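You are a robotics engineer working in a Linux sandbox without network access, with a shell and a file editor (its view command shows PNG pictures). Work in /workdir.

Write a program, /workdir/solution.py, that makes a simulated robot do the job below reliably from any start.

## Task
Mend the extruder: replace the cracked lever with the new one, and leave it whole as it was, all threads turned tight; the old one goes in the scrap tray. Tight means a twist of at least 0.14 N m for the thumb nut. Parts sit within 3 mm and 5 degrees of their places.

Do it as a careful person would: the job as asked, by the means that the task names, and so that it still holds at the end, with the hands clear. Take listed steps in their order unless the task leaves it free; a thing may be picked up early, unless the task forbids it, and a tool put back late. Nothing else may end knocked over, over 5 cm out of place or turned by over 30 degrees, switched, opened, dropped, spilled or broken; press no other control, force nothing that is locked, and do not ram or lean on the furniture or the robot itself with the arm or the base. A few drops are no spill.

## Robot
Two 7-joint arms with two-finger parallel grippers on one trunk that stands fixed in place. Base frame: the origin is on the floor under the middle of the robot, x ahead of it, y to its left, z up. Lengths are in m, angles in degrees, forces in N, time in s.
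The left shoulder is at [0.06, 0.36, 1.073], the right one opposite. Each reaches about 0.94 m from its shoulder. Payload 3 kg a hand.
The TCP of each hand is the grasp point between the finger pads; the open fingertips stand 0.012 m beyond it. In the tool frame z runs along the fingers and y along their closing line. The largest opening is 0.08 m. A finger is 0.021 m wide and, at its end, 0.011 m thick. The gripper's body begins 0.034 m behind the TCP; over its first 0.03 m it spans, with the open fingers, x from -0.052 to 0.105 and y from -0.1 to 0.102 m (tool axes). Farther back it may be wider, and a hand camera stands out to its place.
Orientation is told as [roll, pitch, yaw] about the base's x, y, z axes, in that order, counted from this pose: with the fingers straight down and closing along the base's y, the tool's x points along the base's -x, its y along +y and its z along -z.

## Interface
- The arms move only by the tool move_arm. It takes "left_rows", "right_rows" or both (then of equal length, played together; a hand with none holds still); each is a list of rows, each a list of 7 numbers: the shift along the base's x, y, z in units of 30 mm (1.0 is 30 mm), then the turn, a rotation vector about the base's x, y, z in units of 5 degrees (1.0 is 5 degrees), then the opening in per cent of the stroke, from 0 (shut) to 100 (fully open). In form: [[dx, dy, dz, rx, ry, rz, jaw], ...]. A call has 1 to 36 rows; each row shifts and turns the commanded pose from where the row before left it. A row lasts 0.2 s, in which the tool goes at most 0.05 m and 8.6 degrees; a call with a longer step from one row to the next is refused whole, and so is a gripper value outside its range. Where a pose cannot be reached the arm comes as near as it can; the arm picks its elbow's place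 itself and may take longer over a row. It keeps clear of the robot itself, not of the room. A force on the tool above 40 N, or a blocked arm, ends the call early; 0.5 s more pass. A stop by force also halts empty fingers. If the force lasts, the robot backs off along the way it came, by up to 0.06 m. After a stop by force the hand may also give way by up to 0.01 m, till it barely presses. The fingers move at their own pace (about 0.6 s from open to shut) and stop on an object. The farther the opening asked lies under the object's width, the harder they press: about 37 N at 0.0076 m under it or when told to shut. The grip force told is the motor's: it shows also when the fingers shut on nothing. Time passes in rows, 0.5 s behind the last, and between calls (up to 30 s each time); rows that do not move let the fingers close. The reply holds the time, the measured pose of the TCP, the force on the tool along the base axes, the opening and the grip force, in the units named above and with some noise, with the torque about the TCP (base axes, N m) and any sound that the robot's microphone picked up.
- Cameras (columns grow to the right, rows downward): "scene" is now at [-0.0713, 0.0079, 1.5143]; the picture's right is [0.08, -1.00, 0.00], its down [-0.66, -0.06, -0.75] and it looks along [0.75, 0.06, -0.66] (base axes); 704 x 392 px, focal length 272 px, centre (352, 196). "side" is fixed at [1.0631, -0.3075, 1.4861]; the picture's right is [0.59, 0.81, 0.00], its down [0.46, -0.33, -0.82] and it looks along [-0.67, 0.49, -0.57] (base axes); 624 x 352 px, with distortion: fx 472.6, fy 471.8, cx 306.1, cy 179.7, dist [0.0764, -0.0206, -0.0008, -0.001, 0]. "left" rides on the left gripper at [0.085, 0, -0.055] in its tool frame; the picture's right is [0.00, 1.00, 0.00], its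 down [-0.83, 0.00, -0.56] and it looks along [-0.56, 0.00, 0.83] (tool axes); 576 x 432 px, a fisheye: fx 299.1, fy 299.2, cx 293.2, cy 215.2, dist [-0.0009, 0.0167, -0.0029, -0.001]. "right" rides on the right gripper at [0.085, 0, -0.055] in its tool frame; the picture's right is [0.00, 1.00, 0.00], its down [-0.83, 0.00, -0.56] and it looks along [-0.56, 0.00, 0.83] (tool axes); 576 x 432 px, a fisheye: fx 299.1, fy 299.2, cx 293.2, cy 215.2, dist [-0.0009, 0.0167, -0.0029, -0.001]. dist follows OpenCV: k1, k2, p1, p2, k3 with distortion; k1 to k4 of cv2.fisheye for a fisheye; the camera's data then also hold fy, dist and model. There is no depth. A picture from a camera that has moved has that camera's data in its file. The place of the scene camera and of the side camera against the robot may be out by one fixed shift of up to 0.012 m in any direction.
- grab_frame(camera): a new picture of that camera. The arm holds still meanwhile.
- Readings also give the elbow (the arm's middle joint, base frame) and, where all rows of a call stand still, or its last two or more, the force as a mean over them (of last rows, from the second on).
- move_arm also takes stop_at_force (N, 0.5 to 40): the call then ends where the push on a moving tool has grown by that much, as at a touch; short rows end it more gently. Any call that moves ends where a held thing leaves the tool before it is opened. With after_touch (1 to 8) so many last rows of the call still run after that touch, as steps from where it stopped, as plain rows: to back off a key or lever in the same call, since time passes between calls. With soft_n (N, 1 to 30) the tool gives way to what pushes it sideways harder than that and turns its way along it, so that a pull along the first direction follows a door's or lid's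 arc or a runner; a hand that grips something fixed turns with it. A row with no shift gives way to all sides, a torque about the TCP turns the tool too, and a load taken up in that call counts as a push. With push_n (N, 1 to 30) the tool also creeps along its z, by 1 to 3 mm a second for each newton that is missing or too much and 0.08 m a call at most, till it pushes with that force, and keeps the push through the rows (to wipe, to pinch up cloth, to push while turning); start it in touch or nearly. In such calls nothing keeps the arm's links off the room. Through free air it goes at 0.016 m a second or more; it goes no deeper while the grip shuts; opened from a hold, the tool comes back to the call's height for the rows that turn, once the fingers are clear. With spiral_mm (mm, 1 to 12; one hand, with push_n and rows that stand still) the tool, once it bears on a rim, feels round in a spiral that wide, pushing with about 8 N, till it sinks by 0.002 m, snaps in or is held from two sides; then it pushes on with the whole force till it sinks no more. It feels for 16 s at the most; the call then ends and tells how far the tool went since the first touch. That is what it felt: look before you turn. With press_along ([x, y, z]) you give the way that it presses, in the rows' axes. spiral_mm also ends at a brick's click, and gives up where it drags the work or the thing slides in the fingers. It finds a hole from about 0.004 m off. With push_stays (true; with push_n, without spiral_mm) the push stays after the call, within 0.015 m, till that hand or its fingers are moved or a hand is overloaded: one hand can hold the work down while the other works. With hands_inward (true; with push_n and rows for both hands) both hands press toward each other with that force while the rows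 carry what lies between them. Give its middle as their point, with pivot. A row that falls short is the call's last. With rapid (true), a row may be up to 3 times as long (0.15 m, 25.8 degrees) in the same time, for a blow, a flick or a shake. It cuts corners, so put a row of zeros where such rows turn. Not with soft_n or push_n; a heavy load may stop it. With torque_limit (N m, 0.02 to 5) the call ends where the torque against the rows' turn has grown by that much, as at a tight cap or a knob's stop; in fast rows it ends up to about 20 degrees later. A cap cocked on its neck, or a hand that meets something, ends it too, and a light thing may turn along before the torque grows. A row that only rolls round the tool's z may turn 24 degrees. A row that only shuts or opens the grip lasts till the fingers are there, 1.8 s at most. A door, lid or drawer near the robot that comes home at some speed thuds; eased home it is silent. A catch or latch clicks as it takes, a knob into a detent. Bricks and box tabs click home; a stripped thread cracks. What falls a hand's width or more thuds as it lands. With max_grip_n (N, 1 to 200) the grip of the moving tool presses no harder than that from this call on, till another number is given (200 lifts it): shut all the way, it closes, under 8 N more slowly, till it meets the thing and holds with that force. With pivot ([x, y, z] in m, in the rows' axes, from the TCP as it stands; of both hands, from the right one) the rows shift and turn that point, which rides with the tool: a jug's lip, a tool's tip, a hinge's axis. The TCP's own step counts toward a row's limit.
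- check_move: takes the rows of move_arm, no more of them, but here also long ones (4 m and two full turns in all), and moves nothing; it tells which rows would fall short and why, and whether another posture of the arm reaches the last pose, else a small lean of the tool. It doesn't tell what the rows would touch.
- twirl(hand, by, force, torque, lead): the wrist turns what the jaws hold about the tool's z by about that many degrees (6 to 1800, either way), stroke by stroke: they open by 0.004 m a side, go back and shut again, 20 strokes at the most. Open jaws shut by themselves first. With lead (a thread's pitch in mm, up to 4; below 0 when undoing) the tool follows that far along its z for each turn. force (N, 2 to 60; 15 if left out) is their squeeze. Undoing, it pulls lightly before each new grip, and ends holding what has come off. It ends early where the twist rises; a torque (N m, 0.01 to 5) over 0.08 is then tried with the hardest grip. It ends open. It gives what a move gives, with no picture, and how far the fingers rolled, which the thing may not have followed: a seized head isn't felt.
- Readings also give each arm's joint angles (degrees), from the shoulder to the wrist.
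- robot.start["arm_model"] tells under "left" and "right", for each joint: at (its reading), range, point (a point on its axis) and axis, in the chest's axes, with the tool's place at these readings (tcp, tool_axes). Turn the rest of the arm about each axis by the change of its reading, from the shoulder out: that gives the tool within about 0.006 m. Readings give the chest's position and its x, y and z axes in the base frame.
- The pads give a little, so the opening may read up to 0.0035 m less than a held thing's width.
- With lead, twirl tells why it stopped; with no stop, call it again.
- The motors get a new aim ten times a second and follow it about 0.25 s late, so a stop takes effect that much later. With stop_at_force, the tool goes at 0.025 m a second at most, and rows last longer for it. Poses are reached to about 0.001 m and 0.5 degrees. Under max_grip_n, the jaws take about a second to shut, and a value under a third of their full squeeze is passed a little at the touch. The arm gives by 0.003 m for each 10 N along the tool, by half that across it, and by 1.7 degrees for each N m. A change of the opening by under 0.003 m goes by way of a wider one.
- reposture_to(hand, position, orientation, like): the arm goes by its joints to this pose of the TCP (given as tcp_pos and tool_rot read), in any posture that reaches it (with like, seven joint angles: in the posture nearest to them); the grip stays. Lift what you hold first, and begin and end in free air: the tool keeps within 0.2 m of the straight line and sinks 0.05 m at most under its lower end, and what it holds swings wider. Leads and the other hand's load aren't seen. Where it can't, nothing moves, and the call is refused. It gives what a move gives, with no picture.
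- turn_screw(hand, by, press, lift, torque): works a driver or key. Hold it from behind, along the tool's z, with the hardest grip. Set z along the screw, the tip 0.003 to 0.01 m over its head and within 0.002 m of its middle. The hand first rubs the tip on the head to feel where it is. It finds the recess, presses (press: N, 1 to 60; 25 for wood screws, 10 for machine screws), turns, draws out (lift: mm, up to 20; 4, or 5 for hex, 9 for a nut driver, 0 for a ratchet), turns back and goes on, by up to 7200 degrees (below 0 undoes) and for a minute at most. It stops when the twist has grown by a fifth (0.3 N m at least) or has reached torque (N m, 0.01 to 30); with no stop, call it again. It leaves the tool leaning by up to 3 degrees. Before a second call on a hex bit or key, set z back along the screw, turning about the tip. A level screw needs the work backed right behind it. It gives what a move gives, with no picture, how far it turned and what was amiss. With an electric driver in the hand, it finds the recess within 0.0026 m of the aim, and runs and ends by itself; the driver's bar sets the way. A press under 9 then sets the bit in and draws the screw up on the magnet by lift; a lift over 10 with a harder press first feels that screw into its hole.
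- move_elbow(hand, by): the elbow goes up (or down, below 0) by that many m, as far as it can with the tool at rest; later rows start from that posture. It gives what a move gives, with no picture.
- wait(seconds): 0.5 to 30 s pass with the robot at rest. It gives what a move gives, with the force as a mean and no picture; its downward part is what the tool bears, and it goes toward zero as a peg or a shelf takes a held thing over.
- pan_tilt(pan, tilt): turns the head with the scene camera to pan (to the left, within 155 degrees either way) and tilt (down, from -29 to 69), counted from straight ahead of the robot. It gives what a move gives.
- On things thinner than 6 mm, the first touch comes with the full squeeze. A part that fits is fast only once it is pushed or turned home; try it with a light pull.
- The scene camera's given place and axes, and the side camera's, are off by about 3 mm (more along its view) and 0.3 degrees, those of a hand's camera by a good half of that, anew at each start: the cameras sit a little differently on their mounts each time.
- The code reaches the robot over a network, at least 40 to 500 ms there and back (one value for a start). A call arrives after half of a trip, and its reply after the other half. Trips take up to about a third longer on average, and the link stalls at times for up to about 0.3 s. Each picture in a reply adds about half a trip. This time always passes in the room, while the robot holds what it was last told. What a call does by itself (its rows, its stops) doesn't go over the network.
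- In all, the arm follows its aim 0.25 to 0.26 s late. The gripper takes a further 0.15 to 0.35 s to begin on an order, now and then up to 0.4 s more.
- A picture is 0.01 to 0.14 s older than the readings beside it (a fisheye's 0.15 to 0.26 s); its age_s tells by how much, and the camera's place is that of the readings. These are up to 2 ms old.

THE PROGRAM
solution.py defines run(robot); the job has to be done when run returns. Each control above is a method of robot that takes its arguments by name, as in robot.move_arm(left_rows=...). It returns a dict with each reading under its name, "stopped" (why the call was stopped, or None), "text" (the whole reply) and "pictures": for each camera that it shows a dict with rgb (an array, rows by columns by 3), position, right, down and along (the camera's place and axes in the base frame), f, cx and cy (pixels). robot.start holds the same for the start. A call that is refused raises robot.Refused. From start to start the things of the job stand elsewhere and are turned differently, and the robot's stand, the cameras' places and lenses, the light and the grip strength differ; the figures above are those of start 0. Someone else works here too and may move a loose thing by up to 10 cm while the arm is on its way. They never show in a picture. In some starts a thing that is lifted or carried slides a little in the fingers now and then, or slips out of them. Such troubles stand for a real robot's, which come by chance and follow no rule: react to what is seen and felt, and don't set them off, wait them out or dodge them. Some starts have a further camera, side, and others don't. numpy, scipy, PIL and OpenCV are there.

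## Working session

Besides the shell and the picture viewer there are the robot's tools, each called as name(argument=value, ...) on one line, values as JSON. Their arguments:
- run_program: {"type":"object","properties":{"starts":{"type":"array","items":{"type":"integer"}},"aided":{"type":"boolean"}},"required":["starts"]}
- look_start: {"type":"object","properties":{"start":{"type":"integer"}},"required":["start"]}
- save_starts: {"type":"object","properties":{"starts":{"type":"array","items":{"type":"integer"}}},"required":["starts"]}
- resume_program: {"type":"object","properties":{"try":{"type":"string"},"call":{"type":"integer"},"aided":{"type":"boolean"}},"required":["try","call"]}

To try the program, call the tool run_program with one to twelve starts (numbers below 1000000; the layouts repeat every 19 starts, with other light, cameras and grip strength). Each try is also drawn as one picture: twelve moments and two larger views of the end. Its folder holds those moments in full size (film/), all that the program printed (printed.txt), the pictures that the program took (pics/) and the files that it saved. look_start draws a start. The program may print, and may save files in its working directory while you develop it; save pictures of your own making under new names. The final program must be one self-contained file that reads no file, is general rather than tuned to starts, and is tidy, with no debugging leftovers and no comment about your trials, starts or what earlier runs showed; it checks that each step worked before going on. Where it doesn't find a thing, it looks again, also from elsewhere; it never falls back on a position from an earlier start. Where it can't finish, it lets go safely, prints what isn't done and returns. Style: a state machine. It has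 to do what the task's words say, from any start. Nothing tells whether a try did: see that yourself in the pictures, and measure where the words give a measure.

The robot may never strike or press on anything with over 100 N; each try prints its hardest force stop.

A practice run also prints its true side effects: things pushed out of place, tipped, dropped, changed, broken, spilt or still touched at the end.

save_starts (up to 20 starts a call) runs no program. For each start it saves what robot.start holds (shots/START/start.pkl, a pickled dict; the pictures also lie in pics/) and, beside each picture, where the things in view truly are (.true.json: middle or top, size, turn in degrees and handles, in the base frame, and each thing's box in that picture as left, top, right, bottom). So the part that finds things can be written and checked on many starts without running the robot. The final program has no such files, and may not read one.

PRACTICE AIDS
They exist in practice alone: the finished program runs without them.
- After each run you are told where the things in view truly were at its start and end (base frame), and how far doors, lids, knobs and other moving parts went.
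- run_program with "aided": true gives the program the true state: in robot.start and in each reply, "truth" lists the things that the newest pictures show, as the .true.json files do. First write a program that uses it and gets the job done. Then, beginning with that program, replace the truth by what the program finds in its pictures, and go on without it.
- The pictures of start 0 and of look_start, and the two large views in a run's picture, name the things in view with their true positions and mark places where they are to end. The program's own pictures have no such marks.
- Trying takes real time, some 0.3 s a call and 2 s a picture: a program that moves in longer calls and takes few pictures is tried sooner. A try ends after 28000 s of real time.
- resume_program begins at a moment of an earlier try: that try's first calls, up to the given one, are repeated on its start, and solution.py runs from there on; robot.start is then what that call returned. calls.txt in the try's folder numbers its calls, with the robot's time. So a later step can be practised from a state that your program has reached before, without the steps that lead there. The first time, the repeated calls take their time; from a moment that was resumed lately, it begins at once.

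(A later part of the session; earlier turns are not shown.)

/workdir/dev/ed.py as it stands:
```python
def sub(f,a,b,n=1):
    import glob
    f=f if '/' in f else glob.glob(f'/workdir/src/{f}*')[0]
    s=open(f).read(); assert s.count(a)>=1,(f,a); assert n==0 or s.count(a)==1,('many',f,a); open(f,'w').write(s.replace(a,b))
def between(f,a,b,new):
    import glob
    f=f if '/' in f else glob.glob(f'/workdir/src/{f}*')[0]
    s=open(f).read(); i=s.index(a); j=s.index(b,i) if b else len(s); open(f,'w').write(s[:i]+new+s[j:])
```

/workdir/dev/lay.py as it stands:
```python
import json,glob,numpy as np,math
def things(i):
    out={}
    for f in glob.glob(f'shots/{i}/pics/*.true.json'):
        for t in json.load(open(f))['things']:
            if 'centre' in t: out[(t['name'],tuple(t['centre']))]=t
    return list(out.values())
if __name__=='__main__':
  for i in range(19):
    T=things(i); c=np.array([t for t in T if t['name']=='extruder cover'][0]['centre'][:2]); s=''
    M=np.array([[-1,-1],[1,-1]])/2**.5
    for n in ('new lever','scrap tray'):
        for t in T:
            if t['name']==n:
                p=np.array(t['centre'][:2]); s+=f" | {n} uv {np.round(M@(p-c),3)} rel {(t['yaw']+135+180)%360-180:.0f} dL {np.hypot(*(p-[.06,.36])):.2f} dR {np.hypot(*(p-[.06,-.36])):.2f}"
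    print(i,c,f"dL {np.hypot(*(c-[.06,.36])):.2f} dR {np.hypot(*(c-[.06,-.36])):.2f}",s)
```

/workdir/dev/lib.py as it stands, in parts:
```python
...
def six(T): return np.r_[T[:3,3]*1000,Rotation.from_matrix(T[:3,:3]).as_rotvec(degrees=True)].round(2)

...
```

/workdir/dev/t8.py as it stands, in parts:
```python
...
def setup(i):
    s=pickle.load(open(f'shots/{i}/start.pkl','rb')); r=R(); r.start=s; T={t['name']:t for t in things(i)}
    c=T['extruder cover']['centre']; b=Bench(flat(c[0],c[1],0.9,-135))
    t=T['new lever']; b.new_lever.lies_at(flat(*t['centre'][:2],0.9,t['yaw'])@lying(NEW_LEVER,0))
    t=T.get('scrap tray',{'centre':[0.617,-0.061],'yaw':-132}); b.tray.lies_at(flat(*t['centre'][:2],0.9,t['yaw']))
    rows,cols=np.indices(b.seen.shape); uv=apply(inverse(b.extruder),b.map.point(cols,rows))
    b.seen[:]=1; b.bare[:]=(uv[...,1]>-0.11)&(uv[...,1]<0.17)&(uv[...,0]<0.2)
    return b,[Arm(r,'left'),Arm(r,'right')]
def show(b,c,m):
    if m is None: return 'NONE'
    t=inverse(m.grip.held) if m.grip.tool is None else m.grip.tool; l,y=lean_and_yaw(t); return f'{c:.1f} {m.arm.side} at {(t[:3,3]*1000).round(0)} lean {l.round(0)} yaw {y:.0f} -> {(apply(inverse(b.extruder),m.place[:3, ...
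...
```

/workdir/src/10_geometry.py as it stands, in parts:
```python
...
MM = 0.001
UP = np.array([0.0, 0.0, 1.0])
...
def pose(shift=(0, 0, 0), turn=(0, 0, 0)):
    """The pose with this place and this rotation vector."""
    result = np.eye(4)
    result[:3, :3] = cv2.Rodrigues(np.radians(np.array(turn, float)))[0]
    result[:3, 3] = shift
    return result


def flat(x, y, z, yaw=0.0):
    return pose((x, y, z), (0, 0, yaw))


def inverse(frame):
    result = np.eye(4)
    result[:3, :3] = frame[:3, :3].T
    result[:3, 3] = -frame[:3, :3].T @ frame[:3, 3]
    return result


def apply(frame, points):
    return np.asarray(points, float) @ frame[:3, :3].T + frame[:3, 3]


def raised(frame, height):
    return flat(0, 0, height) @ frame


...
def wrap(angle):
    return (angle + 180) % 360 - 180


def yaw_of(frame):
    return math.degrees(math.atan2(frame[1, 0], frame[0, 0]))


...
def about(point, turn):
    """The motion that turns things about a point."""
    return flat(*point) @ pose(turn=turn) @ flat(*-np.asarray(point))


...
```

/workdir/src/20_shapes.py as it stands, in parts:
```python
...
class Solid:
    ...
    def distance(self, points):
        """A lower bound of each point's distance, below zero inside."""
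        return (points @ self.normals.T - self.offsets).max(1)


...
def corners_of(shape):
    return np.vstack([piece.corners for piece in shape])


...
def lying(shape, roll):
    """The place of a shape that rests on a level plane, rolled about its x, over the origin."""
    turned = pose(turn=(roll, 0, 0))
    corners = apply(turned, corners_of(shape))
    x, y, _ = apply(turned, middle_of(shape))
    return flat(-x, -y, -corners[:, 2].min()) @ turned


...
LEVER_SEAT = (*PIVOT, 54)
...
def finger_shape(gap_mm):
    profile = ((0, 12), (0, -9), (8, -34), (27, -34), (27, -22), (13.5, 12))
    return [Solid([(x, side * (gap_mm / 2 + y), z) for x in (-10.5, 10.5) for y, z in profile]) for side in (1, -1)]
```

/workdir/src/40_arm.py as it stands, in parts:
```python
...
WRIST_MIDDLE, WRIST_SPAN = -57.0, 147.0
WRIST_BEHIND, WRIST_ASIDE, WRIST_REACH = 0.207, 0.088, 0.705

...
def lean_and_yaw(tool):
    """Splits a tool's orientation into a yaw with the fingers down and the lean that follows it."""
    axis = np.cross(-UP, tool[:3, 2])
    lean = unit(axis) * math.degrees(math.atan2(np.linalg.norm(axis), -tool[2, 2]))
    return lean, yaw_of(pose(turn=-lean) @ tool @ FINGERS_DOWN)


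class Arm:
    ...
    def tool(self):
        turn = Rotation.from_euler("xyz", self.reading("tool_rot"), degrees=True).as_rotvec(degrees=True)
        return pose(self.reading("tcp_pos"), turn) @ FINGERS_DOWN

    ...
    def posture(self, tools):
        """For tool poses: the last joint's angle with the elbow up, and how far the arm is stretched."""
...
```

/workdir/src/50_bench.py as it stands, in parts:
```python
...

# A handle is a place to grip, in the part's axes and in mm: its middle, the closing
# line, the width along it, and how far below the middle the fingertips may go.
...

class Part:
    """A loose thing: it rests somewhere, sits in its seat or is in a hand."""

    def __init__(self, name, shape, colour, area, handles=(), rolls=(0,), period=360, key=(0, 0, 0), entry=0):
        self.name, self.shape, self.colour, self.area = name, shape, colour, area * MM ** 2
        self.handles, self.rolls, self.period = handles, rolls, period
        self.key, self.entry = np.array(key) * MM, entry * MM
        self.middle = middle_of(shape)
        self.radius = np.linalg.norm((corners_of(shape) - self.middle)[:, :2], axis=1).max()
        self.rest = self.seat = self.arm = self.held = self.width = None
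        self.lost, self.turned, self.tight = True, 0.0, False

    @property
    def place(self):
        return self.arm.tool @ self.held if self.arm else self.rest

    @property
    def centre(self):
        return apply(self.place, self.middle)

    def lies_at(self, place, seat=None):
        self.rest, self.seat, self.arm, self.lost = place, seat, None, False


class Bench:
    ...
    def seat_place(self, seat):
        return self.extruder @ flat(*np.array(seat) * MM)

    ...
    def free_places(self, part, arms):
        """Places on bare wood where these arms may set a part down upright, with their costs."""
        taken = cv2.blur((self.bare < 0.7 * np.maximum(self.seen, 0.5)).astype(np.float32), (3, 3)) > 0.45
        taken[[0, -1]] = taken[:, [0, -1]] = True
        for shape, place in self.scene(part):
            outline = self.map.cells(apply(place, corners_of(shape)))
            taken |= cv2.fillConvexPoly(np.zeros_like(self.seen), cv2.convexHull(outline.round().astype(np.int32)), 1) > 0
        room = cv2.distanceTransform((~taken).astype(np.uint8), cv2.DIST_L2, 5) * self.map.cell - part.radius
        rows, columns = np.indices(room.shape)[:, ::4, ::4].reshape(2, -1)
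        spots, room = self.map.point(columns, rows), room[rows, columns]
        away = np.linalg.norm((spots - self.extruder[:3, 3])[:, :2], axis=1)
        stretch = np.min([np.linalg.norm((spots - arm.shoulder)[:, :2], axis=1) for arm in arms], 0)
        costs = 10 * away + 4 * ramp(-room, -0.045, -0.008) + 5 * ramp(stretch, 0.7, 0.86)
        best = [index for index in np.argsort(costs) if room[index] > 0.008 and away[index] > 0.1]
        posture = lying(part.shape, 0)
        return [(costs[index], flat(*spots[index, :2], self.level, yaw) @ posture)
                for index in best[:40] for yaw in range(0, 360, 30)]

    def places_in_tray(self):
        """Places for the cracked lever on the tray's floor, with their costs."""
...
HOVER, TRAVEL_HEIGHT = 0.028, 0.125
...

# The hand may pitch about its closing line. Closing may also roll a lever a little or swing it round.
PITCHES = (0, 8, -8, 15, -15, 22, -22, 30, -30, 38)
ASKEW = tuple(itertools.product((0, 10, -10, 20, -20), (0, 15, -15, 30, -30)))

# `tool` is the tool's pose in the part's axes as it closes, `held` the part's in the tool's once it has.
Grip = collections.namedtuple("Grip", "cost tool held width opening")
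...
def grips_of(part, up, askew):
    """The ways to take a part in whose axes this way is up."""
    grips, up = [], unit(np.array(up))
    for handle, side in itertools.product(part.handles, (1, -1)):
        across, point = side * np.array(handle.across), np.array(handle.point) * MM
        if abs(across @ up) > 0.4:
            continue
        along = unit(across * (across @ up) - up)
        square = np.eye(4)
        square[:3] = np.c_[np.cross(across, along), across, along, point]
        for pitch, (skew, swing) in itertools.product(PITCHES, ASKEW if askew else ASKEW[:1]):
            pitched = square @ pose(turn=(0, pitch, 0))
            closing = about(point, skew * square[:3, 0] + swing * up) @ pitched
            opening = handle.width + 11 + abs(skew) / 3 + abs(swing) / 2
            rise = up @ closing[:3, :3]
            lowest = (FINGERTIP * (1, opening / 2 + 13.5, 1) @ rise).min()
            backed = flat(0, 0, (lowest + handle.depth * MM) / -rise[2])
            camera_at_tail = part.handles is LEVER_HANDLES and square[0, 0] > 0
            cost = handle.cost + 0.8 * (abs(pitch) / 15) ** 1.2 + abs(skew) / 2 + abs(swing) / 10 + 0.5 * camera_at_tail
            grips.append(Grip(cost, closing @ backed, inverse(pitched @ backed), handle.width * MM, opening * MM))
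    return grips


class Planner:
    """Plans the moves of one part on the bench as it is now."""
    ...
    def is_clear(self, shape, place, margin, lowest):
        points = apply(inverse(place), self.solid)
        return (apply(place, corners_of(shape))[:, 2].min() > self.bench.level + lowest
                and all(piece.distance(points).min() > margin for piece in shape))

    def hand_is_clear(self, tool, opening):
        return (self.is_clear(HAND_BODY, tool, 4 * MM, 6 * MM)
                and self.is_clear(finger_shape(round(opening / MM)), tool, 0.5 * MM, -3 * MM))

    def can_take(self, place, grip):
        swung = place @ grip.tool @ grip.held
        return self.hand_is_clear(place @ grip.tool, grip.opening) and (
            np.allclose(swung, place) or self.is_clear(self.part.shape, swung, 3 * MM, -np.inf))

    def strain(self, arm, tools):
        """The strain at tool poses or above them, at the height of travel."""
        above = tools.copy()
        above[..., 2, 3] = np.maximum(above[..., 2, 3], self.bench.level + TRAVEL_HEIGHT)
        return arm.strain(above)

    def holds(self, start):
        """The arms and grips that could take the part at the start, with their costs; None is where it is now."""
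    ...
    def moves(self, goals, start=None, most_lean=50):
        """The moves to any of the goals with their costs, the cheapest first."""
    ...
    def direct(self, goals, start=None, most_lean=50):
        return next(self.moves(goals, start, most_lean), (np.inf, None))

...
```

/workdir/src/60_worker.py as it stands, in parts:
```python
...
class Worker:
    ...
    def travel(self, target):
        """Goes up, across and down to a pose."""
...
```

```bash
cd /workdir && cat > /tmp/e.py <<'EOF'
exec(open('dev/ed.py').read())
sub('50',"ASKEW = tuple(itertools.product((0, 10, -10, 20, -20), (0, 15, -15, 30, -30)))","ASKEW = tuple(itertools.product((0, 10, -10), (0, 15, -15, 30, -30)))")
sub('40',"0.207, 0.088, 0.705","0.207, 0.088, 0.714")
sub('50','''        """The strain at tool poses or above them, at the height of travel."""
        above = tools.copy()
        above[..., 2, 3] = np.maximum(above[..., 2, 3], self.bench.level + TRAVEL_HEIGHT)
        return arm.strain(above)
''','''        """The strain at tool poses or at the hovering poses above them, whichever is worse."""
        return np.maximum(arm.strain(tools), arm.strain(raised(tools, HOVER)))
''')
EOF
python3 /tmp/e.py && python3 dev/t8.py 2>&1 | tail -150
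```

```text
start 0
    thumb nut 1.8 left at [ 0.  0. 14.] lean [ 0. -0.  0.] yaw 0 -> [-119.  -45.] 45 0.7s
    thumb nut 2.7 left at [ 0.  0. 14.] lean [ 0. -0.  0.] yaw 0 -> [ 96. -57.] 135 1.3s
    cover 5.6 left at [ 0. 14. 20.] lean [ 0. -0.  0.] yaw 0 -> [-209.    0.] 135 2.7s
    cracked lever 0.4 left at [72.  0. 13.] lean [ 0. -0.  0.] yaw 0 -> [97. 65.] 3 3.1s
    new lever 0.3 left at [72.  0. 13.] lean [ 0. -0.  0.] yaw 0 -> [-20.  15.] 0 3.6s
start 1
    thumb nut 1.6 left at [ 0.  0. 14.] lean [ 0. -0.  0.] yaw 0 -> [-119.  -45.] 45 0.7s
    thumb nut 2.3 left at [ 0.  0. 14.] lean [ 0. -0.  0.] yaw 0 -> [-107.   11.] 15 1.4s
    cover 4.4 left at [ 0. 14. 20.] lean [ 0. -0.  0.] yaw 0 -> [-221.  -11.] 75 2.4s
    cracked lever 0.7 left at [72.  0. 13.] lean [ 0. -0.  0.] yaw 0 -> [ 39. 128.] 7 2.7s
    new lever 0.6 left at [74.  0. 14.] lean [ 0.  8. -0.] yaw 0 -> [-20.  15.] 0 3.1s
start 2
    thumb nut 1.6 right at [ 0.  0. 14.] lean [ 0. -0.  0.] yaw 0 -> [130. -45.] 165 0.5s
    thumb nut 1.8 right at [ 0.  0. 14.] lean [ 0. -0.  0.] yaw 0 -> [-28. 113.] -105 0.8s
    cover 6.2 right at [ 0. 14. 20.] lean [ 0. -0.  0.] yaw 180 -> [-119.   91.] -75 1.0s
    cracked lever 1.0 right at [74.  0. 14.] lean [ 0.  8. -0.] yaw 180 -> [ 61. 105.] -34 1.6s
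    new lever 1.1 left at [71.  0. 14.] lean [ 0. -8.  0.] yaw 0 -> [-20.  15.] 0 2.0s
start 3
    thumb nut 1.4 left at [ 0.  0. 14.] lean [ 0. -0.  0.] yaw 0 -> [-119.  -45.] 45 0.3s
    thumb nut 1.7 left at [ 0.  0. 14.] lean [ 0. -0.  0.] yaw 0 -> [-119.   23.] 15 0.4s
    cover 3.3 left at [ 0. 14. 20.] lean [ 0. -0.  0.] yaw 0 -> [-221.  -11.] 75 0.8s
    cracked lever 0.3 left at [72.  0. 13.] lean [ 0. -0.  0.] yaw 0 -> [92. 39.] 35 1.2s
    new lever 0.2 left at [72.  0. 13.] lean [ 0. -0.  0.] yaw 0 -> [-20.  15.] 0 1.7s
start 4
    thumb nut 1.8 left at [ 0.  0. 14.] lean [ 0. -0.  0.] yaw 0 -> [-119.  -45.] 45 1.1s
    thumb nut 2.9 right at [ 0.  0. 14.] lean [ 0. -0.  0.] yaw 0 -> [-40. 102.] -105 1.2s
    cover 5.2 left at [ 0. 14. 20.] lean [ 0. -0.  0.] yaw 0 -> [-221.  -11.] 75 2.7s
    cracked lever 0.6 right at [72.  0. 13.] lean [ 0. -0.  0.] yaw 180 -> [ 43. 124.] -1 3.1s
    new lever 3.9 left at [74.  1. 14.] lean [-4.  7.  0.] yaw 30 -> [-20.  15.] 0 4.1s
start 5
    thumb nut 2.5 left at [ 0.  0. 14.] lean [ 0. -0.  0.] yaw 0 -> [119. -57.] 105 5.9s
    thumb nut 3.5 left at [ 0.  0. 14.] lean [ 0. -0.  0.] yaw 0 -> [141.  11.] 45 6.8s
    cover 9.7 left at [ 3. 14. 22.] lean [ 0. 15. -0.] yaw 0 -> [-164.  -23.] -45 8.4s
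    cracked lever 1.2 right at [72.  0. 13.] lean [ 0. -0.  0.] yaw 180 -> [ 43. 133.] -7 8.7s
    new lever NONE 10.0s
      via NONE 11.0s
start 6
    thumb nut 1.9 right at [ 0.  0. 14.] lean [ 0. -0.  0.] yaw 0 -> [-51. 113.] -105 0.4s
    thumb nut 2.5 right at [ 0.  0. 14.] lean [ 0. -0.  0.] yaw 0 -> [-119.  -45.] 165 0.7s
    cover 4.3 left at [ 0. 14. 20.] lean [ 0. -0.  0.] yaw 0 -> [-221.  -11.] 75 1.5s
    cracked lever 0.6 right at [72.  0. 13.] lean [ 0. -0.  0.] yaw 180 -> [31. 83.] -3 1.8s
    new lever 0.5 left at [72.  0. 13.] lean [ 0. -0.  0.] yaw 0 -> [-20.  15.] 0 2.1s
start 7
    thumb nut 1.4 left at [ 0.  0. 14.] lean [ 0. -0.  0.] yaw 0 -> [-119.  -45.] 45 0.1s
    thumb nut 1.7 left at [ 0.  0. 14.] lean [ 0. -0.  0.] yaw 0 -> [-119.   23.] 15 0.3s
    cover 3.8 left at [ 0. 14. 20.] lean [ 0. -0.  0.] yaw 0 -> [-221.  -11.] 75 0.8s
    cracked lever 0.2 left at [72.  0. 13.] lean [ 0. -0.  0.] yaw 0 -> [107.  44.] -54 1.3s
    new lever 0.5 left at [72.  0. 13.] lean [ 0. -0.  0.] yaw 0 -> [-20.  15.] 0 1.8s
start 8
    thumb nut 1.8 left at [ 0.  0. 14.] lean [ 0. -0.  0.] yaw 0 -> [-119.  -45.] 45 1.1s
    thumb nut 1.7 left at [ 0.  0. 14.] lean [ 0. -0.  0.] yaw 0 -> [119. -57.] 105 1.4s
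    cover 5.6 left at [ 0. 14. 20.] lean [ 0. -0.  0.] yaw 0 -> [-209.    0.] 135 2.8s
    cracked lever 0.4 left at [72.  0. 13.] lean [ 0. -0.  0.] yaw 0 -> [97. 66.] 3 3.1s
    new lever NONE 16.5s
      via 7.2 left at [40.  0. 14.] lean [ 0.  8. -0.] yaw 0 -> [-156.  108.] -45 17.7s
start 9
    thumb nut 1.6 left at [ 0.  0. 14.] lean [ 0. -0.  0.] yaw 0 -> [-119.  -45.] 45 1.2s
    thumb nut 1.6 left at [ 0.  0. 14.] lean [ 0. -0.  0.] yaw 0 -> [119. -34.] 135 1.7s
    cover 4.4 left at [ 0. 14. 20.] lean [ 0. -0.  0.] yaw 0 -> [-221.  -11.] 75 2.5s
    cracked lever 0.5 left at [72.  0. 13.] lean [ 0. -0.  0.] yaw 0 -> [41. 97.] -8 2.8s
    new lever 9.3 left at [57. -5. 21.] lean [ 17. -11.   0.] yaw 29 -> [-20.  15.] 0 5.8s
      via 9.6 left at [35. -1. 16.] lean [  6. -21.   0.] yaw 15 -> [-111.   53.] 105 9.3s
start 10
    thumb nut 1.9 left at [ 0.  0. 14.] lean [ 0. -0.  0.] yaw 0 -> [119. -34.] 135 3.8s
    thumb nut 2.9 left at [ 0.  0. 14.] lean [ 0. -0.  0.] yaw 0 -> [153.  23.] 45 4.6s
    cover 9.5 left at [ 0. 14. 20.] lean [ 0. -0.  0.] yaw 0 -> [-209.  -45.] 165 6.3s
    cracked lever 1.1 right at [72.  0. 13.] lean [ 0. -0.  0.] yaw 180 -> [ 11. 100.] 7 6.9s
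    new lever 1.2 left at [71.  0. 14.] lean [ 0. -8.  0.] yaw 0 -> [-20.  15.] 0 7.4s
start 11
    thumb nut 1.8 left at [ 0.  0. 14.] lean [ 0. -0.  0.] yaw 0 -> [-153.  -34.] 45 0.9s
    thumb nut 2.6 left at [ 0.  0. 14.] lean [ 0. -0.  0.] yaw 0 -> [ 74. 102.] 105 1.8s
    cover 4.4 left at [ 0. 14. 20.] lean [ 0. -0.  0.] yaw 0 -> [-255.  -23.] 75 2.8s
    cracked lever 0.2 left at [72.  0. 13.] lean [ 0. -0.  0.] yaw 0 -> [ 91. -10.] 38 3.4s
    new lever 4.2 left at [76.  1. 16.] lean [-6. 21.  0.] yaw 15 -> [-20.  15.] 0 4.4s
      via 8.4 left at [76.  1. 16.] lean [-6. 21.  0.] yaw 15 -> [-178.  108.] -45 6.0s
start 12
    thumb nut 1.5 left at [ 0.  0. 14.] lean [ 0. -0.  0.] yaw 0 -> [141. -34.] 15 0.3s
    thumb nut 1.1 right at [ 0.  0. 14.] lean [ 0. -0.  0.] yaw 0 -> [  6. 102.] -105 0.5s
    cover 3.8 left at [ 0. 14. 20.] lean [ 0. -0.  0.] yaw 0 -> [-266.  -11.] 75 0.8s
    cracked lever 0.5 left at [72.  0. 13.] lean [ 0. -0.  0.] yaw 0 -> [ 90. 120.] -4 1.2s
    new lever 1.4 left at [72.  0. 13.] lean [ 0. -0.  0.] yaw 0 -> [-20.  15.] 0 1.6s
start 13
    thumb nut 1.9 left at [ 0.  0. 14.] lean [ 0. -0.  0.] yaw 0 -> [119. -34.] 135 2.8s
    thumb nut 3.2 left at [ 0.  0. 14.] lean [ 0. -0.  0.] yaw 0 -> [ 85. -68.] 135 2.9s
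    cover 6.6 left at [-1. 14. 21.] lean [ 0. -8.  0.] yaw 0 -> [-175.  -11.] 105 4.6s
    cracked lever 1.0 right at [72.  0. 13.] lean [ 0. -0.  0.] yaw 180 -> [94. 73.] 62 5.2s
    new lever 1.5 left at [75.  0. 15.] lean [ 0. 15. -0.] yaw 0 -> [-20.  15.] 0 5.8s
start 14
    thumb nut 1.5 left at [ 0.  0. 14.] lean [ 0. -0.  0.] yaw 0 -> [141.  11.] 45 0.9s
    thumb nut 1.7 left at [ 0.  0. 14.] lean [ 0. -0.  0.] yaw 0 -> [119. -57.] 105 1.0s
    cover 4.9 left at [ 0. 14. 20.] lean [ 0. -0.  0.] yaw 0 -> [-153.   79.] 105 1.9s
    cracked lever 0.5 left at [72.  0. 13.] lean [ 0. -0.  0.] yaw 0 -> [ 55. 108.] 18 2.4s
    new lever 0.4 left at [72.  0. 13.] lean [ 0. -0.  0.] yaw 0 -> [-20.  15.] 0 2.8s
start 15
    thumb nut 1.4 left at [ 0.  0. 14.] lean [ 0. -0.  0.] yaw 0 -> [-119.  -45.] 45 0.2s
    thumb nut 1.7 left at [ 0.  0. 14.] lean [ 0. -0.  0.] yaw 0 -> [-119.   23.] 15 0.4s
    cover 3.8 left at [ 0. 14. 20.] lean [ 0. -0.  0.] yaw 0 -> [-221.  -11.] 75 1.0s
    cracked lever 0.5 left at [72.  0. 13.] lean [ 0. -0.  0.] yaw 0 -> [109.  82.] 133 1.4s
    new lever 0.1 left at [72.  0. 13.] lean [ 0. -0.  0.] yaw 0 -> [-20.  15.] 0 1.9s
start 16
    thumb nut 2.4 left at [ 0.  0. 14.] lean [ 0. -0.  0.] yaw 0 -> [-107.  -57.] 45 0.6s
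    thumb nut 2.9 left at [ 0.  0. 14.] lean [ 0. -0.  0.] yaw 0 -> [ 96. -57.] 135 1.5s
    cover 7.4 left at [-1. 14. 21.] lean [ 0. -8.  0.] yaw 0 -> [-198.  -11.] 135 3.4s
    cracked lever 0.9 right at [72.  0. 13.] lean [ 0. -0.  0.] yaw 180 -> [ 99. 100.] 7 3.9s
    new lever 1.7 right at [72.  0. 13.] lean [ 0. -0.  0.] yaw 0 -> [-20.  15.] 0 4.5s
start 17
    thumb nut 1.8 left at [ 0.  0. 14.] lean [ 0. -0.  0.] yaw 0 -> [-119.  -45.] 45 1.0s
    thumb nut 1.9 right at [ 0.  0. 14.] lean [ 0. -0.  0.] yaw 0 -> [ -6. 113.] -105 1.3s
    cover 5.3 left at [ 0. 14. 20.] lean [ 0. -0.  0.] yaw 0 -> [-221.  -11.] 75 2.3s
    cracked lever 0.6 right at [72.  0. 13.] lean [ 0. -0.  0.] yaw 180 -> [84. 71.] 11 2.7s
    new lever 4.9 right at [80.  1. 15.] lean [-4. 14.  0.] yaw 15 -> [-20.  15.] 0 3.7s
      via 6.6 right at [79.  0. 17.] lean [ 0. 30. -0.] yaw 0 -> [122.  -8.] -75 4.8s
start 18
    thumb nut 1.3 left at [ 0.  0. 14.] lean [ 0. -0.  0.] yaw 0 -> [-119.    0.] 15 0.2s
    thumb nut 1.7 left at [ 0.  0. 14.] lean [ 0. -0.  0.] yaw 0 -> [-164.  -45.] 75 0.5s
    cover 3.1 left at [ 0. 14. 20.] lean [ 0. -0.  0.] yaw 0 -> [-209.   45.] 75 1.2s
    cracked lever 0.2 left at [72.  0. 13.] lean [ 0. -0.  0.] yaw 0 -> [ 45. 103.] 4 1.6s
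    new lever 1.5 left at [68.  0. 16.] lean [  0. -22.   0.] yaw 0 -> [-20.  15.] 0 2.1s
```

```bash
cd /workdir && cat dev/lay.py && cat > /tmp/a.py <<'EOF'
exec(open('dev/t8.py').read().split("if __name__")[0])
b,arms=setup(5)
print('extruder',six(b.extruder)); print('lever',six(b.new_lever.place),'uv',apply(inverse(b.extruder),b.new_lever.place[:3,3]), wrap(yaw_of(b.new_lever.place)+135))
print('tray',six(b.tray.place), apply(inverse(b.extruder),b.tray.place[:3,3]))
print([a.shoulder for a in arms])
for p in (*b.nuts,b.cover,b.old_lever): p.lost=True
P=Planner(b,b.new_lever,{a:0 for a in arms})
part=b.new_lever
grips=grips_of(part,tuple(part.place[2,:3].round(2)),True)
out=[]
for a in arms:
    T=part.place@np.array([g.tool for g in grips]); w,r=a.posture(T); r2=a.posture(raised(T,HOVER))[1]
    for g,wi,ri,ri2 in zip(grips,w,r,r2):
        if ri<0.735: out.append((max(ri,ri2),a.side,wi,g))
out.sort(key=lambda e:e[0])
n=0
for r,s,w,g in out:
    if P.can_take(part.place,g):
        l,y=lean_and_yaw(g.tool); print(f'{r:.3f} {s} wrist {w:.0f} cost {g.cost:.1f} at {(g.tool[:3,3]*1000).round()} lean {l.round()} yaw {y:.0f}'); n+=1
        if n>25: break
print(len(out))
EOF
python3 /tmp/a.py; ls shots/5 shots/5/pics
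```

```text
import json,glob,numpy as np,math
def things(i):
    out={}
    for f in glob.glob(f'shots/{i}/pics/*.true.json'):
        for t in json.load(open(f))['things']:
            if 'centre' in t: out[(t['name'],tuple(t['centre']))]=t
    return list(out.values())
if __name__=='__main__':
  for i in range(19):
    T=things(i); c=np.array([t for t in T if t['name']=='extruder cover'][0]['centre'][:2]); s=''
    M=np.array([[-1,-1],[1,-1]])/2**.5
    for n in ('new lever','scrap tray'):
        for t in T:
            if t['name']==n:
                p=np.array(t['centre'][:2]); s+=f" | {n} uv {np.round(M@(p-c),3)} rel {(t['yaw']+135+180)%360-180:.0f} dL {np.hypot(*(p-[.06,.36])):.2f} dR {np.hypot(*(p-[.06,-.36])):.2f}"
    print(i,c,f"dL {np.hypot(*(c-[.06,.36])):.2f} dR {np.hypot(*(c-[.06,-.36])):.2f}",s)
extruder [ 737.   13.  900.   -0.   -0. -135.]
lever [867.78  36.81 900.     0.     0.   163.  ] uv [-0.109  0.076  0.   ] -62.0
tray [ 769. -136.  900.   -0.   -0. -142.] [0.083 0.128 0.   ]
[array([0.06 , 0.36 , 1.073]), array([ 0.06 , -0.36 ,  1.073])]
0.704 left wrist -180 cost 9.3 at [ 6. -3. 21.] lean [10. 22. -0.] yaw 2
0.708 left wrist -173 cost 4.3 at [ 4.  0. 16.] lean [ 0. 22. -0.] yaw 0
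0.727 left wrist -181 cost 8.8 at [ 4. -2. 20.] lean [10. 15. -0.] yaw 1
0.730 left wrist -166 cost 6.8 at [49. -2. 18.] lean [10.  1. -0.] yaw 15
0.731 left wrist -174 cost 3.8 at [ 2.  0. 15.] lean [ 0. 15. -0.] yaw 0
0.732 left wrist -181 cost 7.4 at [23. -5. 19.] lean [10.  8. -0.] yaw 1
0.733 left wrist -198 cost 10.3 at [ 4. -4. 21.] lean [14. 13. -0.] yaw -14
0.733 left wrist -18 cost 10.8 at [ 4. -4. 21.] lean [14. 13. -0.] yaw 166
0.734 left wrist -168 cost 8.8 at [ 4.  2. 20.] lean [-10.  15.   0.] yaw -1
1508
shots/5:
pics
start.pkl

shots/5/pics:
000_left.json
000_left.png
000_left.true.json
000_right.json
000_right.png
000_right.true.json
000_scene.json
000_scene.png
000_scene.true.json
000_side.json
000_side.png
000_side.true.json
```

```bash
cd /workdir && cat > /tmp/a.py <<'EOF'
exec(open('dev/t8.py').read().split("if __name__")[0])
b,arms=setup(5)
A={a:0 for a in arms}
def uv(p,u,v,y): p.lies_at(b.extruder@flat(u/1000,v/1000,0,y)@lying(p.shape,0))
uv(b.nuts[0],119,-57,0); uv(b.nuts[1],141,11,0); uv(b.cover,-164,-23,-45); b.old_lever.lies_at(b.places_in_tray()[0][1])
for hide in (0,1):
    b.cover.lost=bool(hide)
    P=Planner(b,b.new_lever,A); n=0
    for total,m in P.moves(b.free_places(b.new_lever,arms)):
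        n+=1
        if n<8: print(show(b,total,m),'|',show(b,*P.direct([(0,b.seat_place(LEVER_SEAT))],m.place)))
    print(n)
EOF
python3 /tmp/a.py
```

```text
0
12.1 left at [ 4.  0. 16.] lean [ 0. 22. -0.] yaw 0 -> [-167.    6.] -45 | NONE
12.4 left at [ 4.  0. 16.] lean [ 0. 22. -0.] yaw 0 -> [-178.  -11.] -15 | 1.9 left at [72.  0. 13.] lean [ 0. -0.  0.] yaw 0 -> [-20.  15.] 0
12.6 left at [ 4.  0. 16.] lean [ 0. 22. -0.] yaw 0 -> [-178.   17.] -45 | NONE
12.6 left at [ 4.  0. 16.] lean [ 0. 22. -0.] yaw 0 -> [-189.    6.] -45 | NONE
12.7 left at [ 4.  0. 16.] lean [ 0. 22. -0.] yaw 0 -> [-166.  -22.] -15 | 5.5 left at [76.  0. 15.] lean [  0. -15.   0.] yaw 0 -> [-20.  15.] 0
12.7 left at [ 4.  0. 16.] lean [ 0. 22. -0.] yaw 0 -> [-156.   -5.] -45 | NONE
13.0 left at [ 4.  0. 16.] lean [ 0. 22. -0.] yaw 0 -> [-189.  -22.] -15 | 1.3 left at [74.  0. 14.] lean [ 0.  8. -0.] yaw 0 -> [-20.  15.] 0
113
```

View /workdir/shots/5/pics/000_side.png

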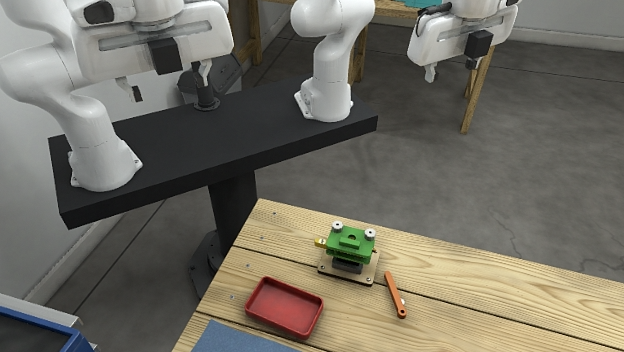

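```bash
cd /workdir && cat > /tmp/e.py <<'EOF'
exec(open('dev/ed.py').read())
sub('50',"for index in best[:40] for yaw in range(0, 360, 30)]","for index in best[:30] + best[30::4] for yaw in range(0, 360, 30)]")
EOF
python3 /tmp/e.py && python3 dev/t8.py 5 9 10 16 2>&1 | tail -40
```

```text
start 5
    thumb nut 2.5 left at [ 0.  0. 14.] lean [ 0. -0.  0.] yaw 0 -> [119. -57.] 105 4.1s
    thumb nut 3.5 left at [ 0.  0. 14.] lean [ 0. -0.  0.] yaw 0 -> [141.  11.] 45 4.7s
    cover 9.7 left at [ 3. 14. 22.] lean [ 0. 15. -0.] yaw 0 -> [-164.  -23.] -45 6.1s
    cracked lever 1.2 right at [72.  0. 13.] lean [ 0. -0.  0.] yaw 180 -> [ 43. 133.] -7 6.4s
    new lever NONE 7.6s
      via NONE 9.3s
start 9
    thumb nut 1.6 left at [ 0.  0. 14.] lean [ 0. -0.  0.] yaw 0 -> [-119.  -45.] 45 1.0s
    thumb nut 1.6 left at [ 0.  0. 14.] lean [ 0. -0.  0.] yaw 0 -> [119. -34.] 135 1.4s
    cover 4.4 left at [ 0. 14. 20.] lean [ 0. -0.  0.] yaw 0 -> [-221.  -11.] 75 2.1s
    cracked lever 0.5 left at [72.  0. 13.] lean [ 0. -0.  0.] yaw 0 -> [41. 97.] -8 2.4s
    new lever 9.3 left at [57. -5. 21.] lean [ 17. -11.   0.] yaw 29 -> [-20.  15.] 0 4.8s
      via 9.6 left at [35. -1. 16.] lean [  6. -21.   0.] yaw 15 -> [-111.   53.] 105 8.7s
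start 10
    thumb nut 1.9 left at [ 0.  0. 14.] lean [ 0. -0.  0.] yaw 0 -> [119. -34.] 135 2.7s
    thumb nut 2.9 left at [ 0.  0. 14.] lean [ 0. -0.  0.] yaw 0 -> [153.  23.] 45 3.3s
    cover 9.5 left at [ 0. 14. 20.] lean [ 0. -0.  0.] yaw 0 -> [-209.  -45.] 165 4.6s
    cracked lever 1.1 right at [72.  0. 13.] lean [ 0. -0.  0.] yaw 180 -> [ 11. 100.] 7 5.0s
    new lever 1.2 left at [71.  0. 14.] lean [ 0. -8.  0.] yaw 0 -> [-20.  15.] 0 5.3s
start 16
    thumb nut 2.4 left at [ 0.  0. 14.] lean [ 0. -0.  0.] yaw 0 -> [-107.  -57.] 45 0.4s
    thumb nut 2.9 left at [ 0.  0. 14.] lean [ 0. -0.  0.] yaw 0 -> [ 96. -57.] 135 1.0s
    cover 7.4 left at [-1. 14. 21.] lean [ 0. -8.  0.] yaw 0 -> [-198.  -11.] 135 2.4s
    cracked lever 0.9 right at [72.  0. 13.] lean [ 0. -0.  0.] yaw 180 -> [ 99. 100.] 7 2.8s
    new lever 1.7 right at [72.  0. 13.] lean [ 0. -0.  0.] yaw 0 -> [-20.  15.] 0 3.4s
```

```bash
cd /workdir && cat > /tmp/a.py <<'EOF'
exec(open('dev/t8.py').read().split("if __name__")[0])
b,arms=setup(5)
A={a:0 for a in arms}
def uv(p,u,v,y): p.lies_at(b.extruder@flat(u/1000,v/1000,0,y)@lying(p.shape,0))
uv(b.nuts[0],119,-57,0); uv(b.nuts[1],141,11,0); uv(b.cover,-164,-23,-45); b.old_lever.lies_at(b.places_in_tray()[0][1])
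for hide in (0,1):
    b.cover.lost=bool(hide)
    P=Planner(b,b.new_lever,A); n=0
    part=b.new_lever
    H=[(c,a,g) for c,a,g in P.holds(None) if P.can_take(part.place,g)]
    print(len(P.holds(None)),len(H),[ (round(c,1),a.side) for c,a,g in H])
    fp=b.free_places(b.new_lever,arms); print(len(fp)//12, [tuple((apply(inverse(b.extruder),p[:3,3])*1000).round()[:2]) for c,p in fp[::12]])
EOF
python3 /tmp/a.py
```

```text
1032 2 [(np.float64(6.5), 'left'), (np.float64(11.4), 'left')]
43 [(np.float64(-93.0), np.float64(62.0)), (np.float64(-274.0), np.float64(-28.0)), (np.float64(-116.0), np.float64(62.0)), (np.float64(-82.0), np.float64(73.0)), (np.float64(-105.0), np.float64(51.0)), (np.float64(-184.0), np.float64(62.0)), (np.float64(-93.0), np.float64(39.0)), (np.float64(-105.0), np.float64(73.0)), (np.float64(-59.0), np.float64(73.0)), (np.float64(-263.0), np.float64(-17.0)), (np.float64(-127.0), np.float64(73.0)), (np.float64(-82.0), np.float64(51.0)), (np.float64(-195.0), np.float64(51.0)), (np.float64(-71.0), np.float64(62.0)), (np.float64(-263.0), np.float64(-40.0)), (np.float64(-150.0), np.float64(73.0)), (np.float64(-252.0), np.float64(-6.0)), (np.float64(-14.0), np.float64(73.0)), (np.float64(-139.0), np.float64(62.0)), (np.float64(-173.0), np.float64(73.0)), (np.float64(-207.0), np.float64(39.0)), (np.float64(-161.0), np.float64(62.0)), (np.float64(-207.0), np.float64(62.0)), (np.float64(-218.0), np.float64(28.0)), (np.float64(-240.0), np.float64(5.0)), (np.float64(-218.0), np.float64(51.0)), (np.float64(-26.0), np.float64(85.0)), (np.float64(-229.0), np.float64(17.0)), (np.float64(-195.0), np.float64(73.0)), (np.float64(-229.0), np.float64(39.0)), (np.float64(-240.0), np.float64(28.0)), (np.float64(-71.0), np.float64(85.0)), (np.float64(-274.0), np.float64(-51.0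)), (np.float64(-252.0), np.float64(-28.0)), (np.float64(-297.0), np.float64(-28.0)), (np.float64(-116.0), np.float64(39.0)), (np.float64(-184.0), np.float64(39.0)), (np.float64(-240.0), np.float64(-62.0)), (np.float64(-218.0), np.float64(5.0)), (np.float64(-229.0), np.float64(62.0)), (np.float64(-263.0), np.float64(28.0)), (np.float64(-286.0), np.float64(-62.0)), (np.float64(-308.0), np.float64(-40.0))]
1032 2 [(np.float64(6.5), 'left'), (np.float64(11.4), 'left')]
59 [(np.float64(-127.0), np.float64(-40.0)), (np.float64(-116.0), np.float64(-51.0)), (np.float64(-139.0), np.float64(-51.0)), (np.float64(-150.0), np.float64(-40.0)), (np.float64(-139.0), np.float64(-28.0)), (np.float64(-127.0), np.float64(-17.0)), (np.float64(-116.0), np.float64(-28.0)), (np.float64(-105.0), np.float64(-62.0)), (np.float64(-161.0), np.float64(-51.0)), (np.float64(-127.0), np.float64(-62.0)), (np.float64(-173.0), np.float64(-40.0)), (np.float64(-161.0), np.float64(-28.0)), (np.float64(-150.0), np.float64(-17.0)), (np.float64(-139.0), np.float64(-6.0)), (np.float64(-127.0), np.float64(5.0)), (np.float64(-93.0), np.float64(-74.0)), (np.float64(-105.0), np.float64(-40.0)), (np.float64(-116.0), np.float64(-6.0)), (np.float64(-184.0), np.float64(-51.0)), (np.float64(-150.0), np.float64(-62.0)), (np.float64(-116.0), np.float64(-74.0)), (np.float64(-127.0), np.float64(28.0)), (np.float64(-139.0), np.float64(17.0)), (np.float64(-127.0), np.float64(51.0)), (np.float64(-184.0), np.float64(-28.0)), (np.float64(-195.0), np.float64(-40.0)), (np.float64(-173.0), np.float64(-17.0)), (np.float64(-161.0), np.float64(-6.0)), (np.float64(-139.0), np.float64(39.0)), (np.float64(-150.0), np.float64(5.0)), (np.float64(-150.0), np.float64(28.0)), (np.float64(-116.0), np.float64(17.0)), (np.float64(-173.0), np.float64(5.0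)), (np.float64(-173.0), np.float64(-62.0)), (np.float64(-139.0), np.float64(-74.0)), (np.float64(-105.0), np.float64(-85.0)), (np.float64(-218.0), np.float64(-40.0)), (np.float64(-218.0), np.float64(5.0)), (np.float64(-195.0), np.float64(51.0)), (np.float64(-240.0), np.float64(-40.0)), (np.float64(-161.0), np.float64(-74.0)), (np.float64(-139.0), np.float64(62.0)), (np.float64(-252.0), np.float64(-6.0)), (np.float64(-263.0), np.float64(-17.0)), (np.float64(-218.0), np.float64(-62.0)), (np.float64(-93.0), np.float64(39.0)), (np.float64(-207.0), np.float64(-74.0)), (np.float64(-82.0), np.float64(51.0)), (np.float64(-173.0), np.float64(73.0)), (np.float64(-195.0), np.float64(73.0)), (np.float64(-240.0), np.float64(28.0)), (np.float64(-71.0), np.float64(85.0)), (np.float64(-274.0), np.float64(-6.0)), (np.float64(-116.0), np.float64(85.0)), (np.float64(-139.0), np.float64(85.0)), (np.float64(-207.0), np.float64(85.0)), (np.float64(-263.0), np.float64(-85.0)), (np.float64(-274.0), np.float64(-74.0)), (np.float64(-297.0), np.float64(-6.0))]
```

```bash
cd /workdir && python3 dev/lay.py; python3 dev/t12.py 2>&1 | head -40; cat dev/t12.py
```

```text
0 [0.666 0.083] dL 0.67 dR 0.75  | new lever uv [ 0.169 -0.029] rel -33 dL 0.60 dR 0.58 | scrap tray uv [0.136 0.067] rel 3 dL 0.70 dR 0.63
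1 [0.631 0.048] dL 0.65 dR 0.70  | new lever uv [ 0.093 -0.023] rel 43 dL 0.61 dR 0.61 | scrap tray uv [0.079 0.133] rel 7 dL 0.76 dR 0.66
2 [ 0.631 -0.093] dL 0.73 dR 0.63  | new lever uv [-0.159 -0.035] rel 69 dL 0.73 dR 0.77 | scrap tray uv [0.094 0.083] rel -34 dL 0.81 dR 0.58
3 [0.595 0.013] dL 0.64 dR 0.65  | new lever uv [ 0.127 -0.052] rel -2 dL 0.57 dR 0.52 | scrap tray uv [0.125 0.062] rel -145 dL 0.69 dR 0.55
4 [ 0.631 -0.023] dL 0.69 dR 0.66  | new lever uv [ 0.097 -0.037] rel -116 dL 0.64 dR 0.56 | scrap tray uv [0.083 0.124] rel -1 dL 0.80 dR 0.63
5 [0.737 0.013] dL 0.76 dR 0.77  | new lever uv [-0.093  0.041] rel -62 dL 0.83 dR 0.87 | scrap tray uv [0.083 0.128] rel -7 dL 0.87 dR 0.74
6 [ 0.595 -0.058] dL 0.68 dR 0.61  | new lever uv [ 0.156 -0.025] rel 91 dL 0.65 dR 0.46 | scrap tray uv [0.071 0.081] rel -3 dL 0.75 dR 0.58
7 [0.631 0.119] dL 0.62 dR 0.75  | new lever uv [-0.006  0.107] rel 92 dL 0.72 dR 0.77 | scrap tray uv [0.131 0.012] rel 126 dL 0.60 dR 0.62
8 [0.666 0.084] dL 0.67 dR 0.75  | new lever uv [ 0.16  -0.001] rel 133 dL 0.63 dR 0.59
9 [0.631 0.048] dL 0.65 dR 0.70  | new lever uv [-0.013 -0.086] rel 27 dL 0.57 dR 0.71 | scrap tray uv [0.081 0.092] rel -8 dL 0.72 dR 0.65
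10 [0.701 0.048] dL 0.71 dR 0.76  | new lever uv [-0.141 -0.016] rel 135 dL 0.76 dR 0.90 | scrap tray uv [0.051 0.105] rel -173 dL 0.80 dR 0.74
11 [0.595 0.013] dL 0.64 dR 0.65  | new lever uv [-0.087 -0.008] rel 91 dL 0.65 dR 0.74 | scrap tray uv [0.123 0.014] rel -142 dL 0.64 dR 0.53
12 [ 0.56  -0.023] dL 0.63 dR 0.60  | new lever uv [-0.129 -0.004] rel -170 dL 0.66 dR 0.73 | scrap tray uv [0.13  0.117] rel -4 dL 0.74 dR 0.52
13 [0.701 0.048] dL 0.71 dR 0.76  | new lever uv [-0.059 -0.08 ] rel 169 dL 0.66 dR 0.80 | scrap tray uv [0.112 0.108] rel -118 dL 0.79 dR 0.69
14 [0.595 0.013] dL 0.64 dR 0.65  | new lever uv [-0.132 -0.025] rel 166 dL 0.65 dR 0.78 | scrap tray uv [0.093 0.12 ] rel 18 dL 0.74 dR 0.60
15 [0.631 0.119] dL 0.62 dR 0.75  | new lever uv [ 0.146 -0.03 ] rel 55 dL 0.55 dR 0.60 | scrap tray uv [0.081 0.111] rel 133 dL 0.70 dR 0.68
16 [0.701 0.048] dL 0.71 dR 0.76  | new lever uv [ 0.18  -0.009] rel -130 dL 0.67 dR 0.58 | scrap tray uv [0.139 0.105] rel 7 dL 0.78 dR 0.66
17 [ 0.631 -0.023] dL 0.69 dR 0.66  | new lever uv [ 0.071 -0.074] rel -136 dL 0.60 dR 0.58 | scrap tray uv [0.124 0.078] rel 11 dL 0.75 dR 0.57
18 [0.56  0.048] dL 0.59 dR 0.65  | new lever uv [ 0.111 -0.05 ] rel 117 dL 0.52 dR 0.53 | scrap tray uv [0.085 0.106] rel 4 dL 0.68 dR 0.58
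import sys; sys.path.insert(0,'dev')
from lib import *
# loose things that moved while no hand was near
for d in sorted(sum((glob.glob('runs/'+a+'*') for a in sys.argv[1:]),[])):
    if not os.path.exists(d+'/log.pkl'): continue
    L=Log(d[5:]+'/'[:0]) if False else None
    f=open(d+'/log.pkl','rb'); last={}; n=0
    while True:
        try: e=pickle.load(f)
        except Exception: break
        r=e[2]
        if isinstance(r,dict):
            if 'left_tcp_pos' in r: hands=[np.array(r[s+'_tcp_pos']) for s in('left','right')]; t0=r.get('time_s')
            for t in r.get('truth') or []:
                if t['name'] in('new lever','scrap tray','cracked lever','extruder cover') and 'centre' in t:
                    c=np.array(t['centre']); 
                    if t['name'] in last and np.linalg.norm(c-last[t['name']][0])>0.004 and c[2]<0.92 and last[t['name']][0][2]<0.92: print(d,n,t0,t['name'],last[t['name']],'->',c,t['yaw'])
                    last[t['name']]=(c,t['yaw'],n)
        n+=1
```

```bash
cd /workdir && cat > /tmp/e.py <<'EOF'
exec(open('dev/ed.py').read())
between('50','# A handle is a place','class Part:','''# A handle is a place to grip, in the part's axes and in mm: its middle, the closing line, the width
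# along it, how far below the middle the fingertips may go, and how far closing may swing the part round.
Handle = collections.namedtuple("Handle", "point across width depth cost swing", defaults=(0, 0))
X, Y = np.eye(3)[:2]

NUT_HANDLES = [Handle((0, 0, 6), (math.sin(turn), math.cos(turn), 0), 19.5, 4) for turn in np.arange(5) * np.pi / 5]
COVER_HANDLES = [Handle((0, 14, 11.4), Y, 11.6, 3.4), Handle((0, 14, 11.4), X, 35.6, 3.4, 4)]
LEVER_HANDLES = [Handle((along, 0, 6), across, width, 5, cost, swing)
                 for along, cost, swing in ((72.5, 0, 30), (78, 0.6, 15), (60, 0.3, 45), (50, 0.3, 60), (39, 0.3, 30))
                 for across, width in ((Y, 10.9), (UP, 12))]
LEVER_HANDLES += [Handle((21, -3.1, 6), Y, 17, 5, 2), Handle((0, 0, 6), Y, 14.6, 5, 3)]


''')
between('50','# The hand may pitch','# `tool` is','''# The hand may pitch about its closing line. Closing may also roll a lever a little.
PITCHES, SKEWS = (0, 8, -8, 15, -15, 22, -22, 30, -30, 38), (0, 10, -10)

''')
between('50','        for pitch, (skew, swing) in','            rise = up','''        askews = itertools.product(SKEWS, range(-handle.swing, handle.swing + 1, 15)) if askew else [(0, 0)]
        for (skew, swing), pitch in itertools.product(askews, PITCHES):
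            pitched = square @ pose(turn=(0, pitch, 0))
            closing = about(point, skew * square[:3, 0] + swing * up) @ pitched
            slant = math.radians(abs(swing))
            opening = (handle.width + 21 * math.sin(slant)) / math.cos(slant) + 11 + abs(skew) / 3
''')
sub('50','''            grips.append(Grip(cost, closing @ backed, inverse(pitched @ backed), handle.width * MM, opening * MM))
''','''            grips.append(Grip(cost, closing @ backed, inverse(pitched @ backed), handle.width * MM, opening * MM))
''')
sub('50','''        swung = place @ grip.tool @ grip.held
        return self.hand_is_clear(place @ grip.tool, grip.opening) and (
            np.allclose(swung, place) or self.is_clear(self.part.shape, swung, 3 * MM, -np.inf))
''','''        swung = place @ grip.tool @ grip.held
        if not self.hand_is_clear(place @ grip.tool, grip.opening):
            return False
        if np.allclose(swung, place):
            return True
        own = apply(inverse(grip.tool), corners_of(self.part.shape))
        return (self.is_clear(self.part.shape, swung, 3 * MM, -np.inf)
                and all(finger.distance(own).min() > 1.5 * MM for finger in finger_shape(round(grip.opening / MM))))
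''')
EOF
python3 /tmp/e.py && python3 dev/t8.py 4 5 9 11 17 18 2>&1 | grep -v -e thumb -e cover
```

```text
start 4
    cracked lever 0.6 right at [72.  0. 13.] lean [ 0. -0.  0.] yaw 180 -> [ 43. 124.] -1 2.3s
    new lever 3.9 left at [74.  1. 14.] lean [-4.  7.  0.] yaw 30 -> [-20.  15.] 0 3.3s
start 5
    cracked lever 1.2 right at [72.  0. 13.] lean [ 0. -0.  0.] yaw 180 -> [ 43. 133.] -7 7.2s
    new lever NONE 8.2s
      via NONE 9.8s
start 9
    cracked lever 0.5 left at [72.  0. 13.] lean [ 0. -0.  0.] yaw 0 -> [41. 97.] -8 2.4s
    new lever 9.3 left at [57. -5. 21.] lean [ 17. -11.   0.] yaw 29 -> [-20.  15.] 0 4.6s
      via 9.6 left at [35. -1. 16.] lean [  6. -21.   0.] yaw 15 -> [-111.   53.] 105 6.9s
start 11
    cracked lever 0.2 left at [72.  0. 13.] lean [ 0. -0.  0.] yaw 0 -> [ 91. -10.] 38 2.6s
    new lever 4.2 left at [76.  1. 16.] lean [-6. 21.  0.] yaw 15 -> [-20.  15.] 0 3.2s
      via 8.4 left at [76.  1. 16.] lean [-6. 21.  0.] yaw 15 -> [-178.  108.] -45 4.4s
start 17
    cracked lever 0.6 right at [72.  0. 13.] lean [ 0. -0.  0.] yaw 180 -> [84. 71.] 11 2.1s
    new lever 4.9 right at [80.  1. 15.] lean [-4. 14.  0.] yaw 15 -> [-20.  15.] 0 3.0s
      via 6.6 right at [79.  0. 17.] lean [ 0. 30. -0.] yaw 0 -> [122.  -8.] -75 3.9s
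start 18
    cracked lever 0.2 left at [72.  0. 13.] lean [ 0. -0.  0.] yaw 0 -> [ 45. 103.] 4 1.4s
    new lever 1.5 left at [68.  0. 16.] lean [  0. -22.   0.] yaw 0 -> [-20.  15.] 0 1.8s
```

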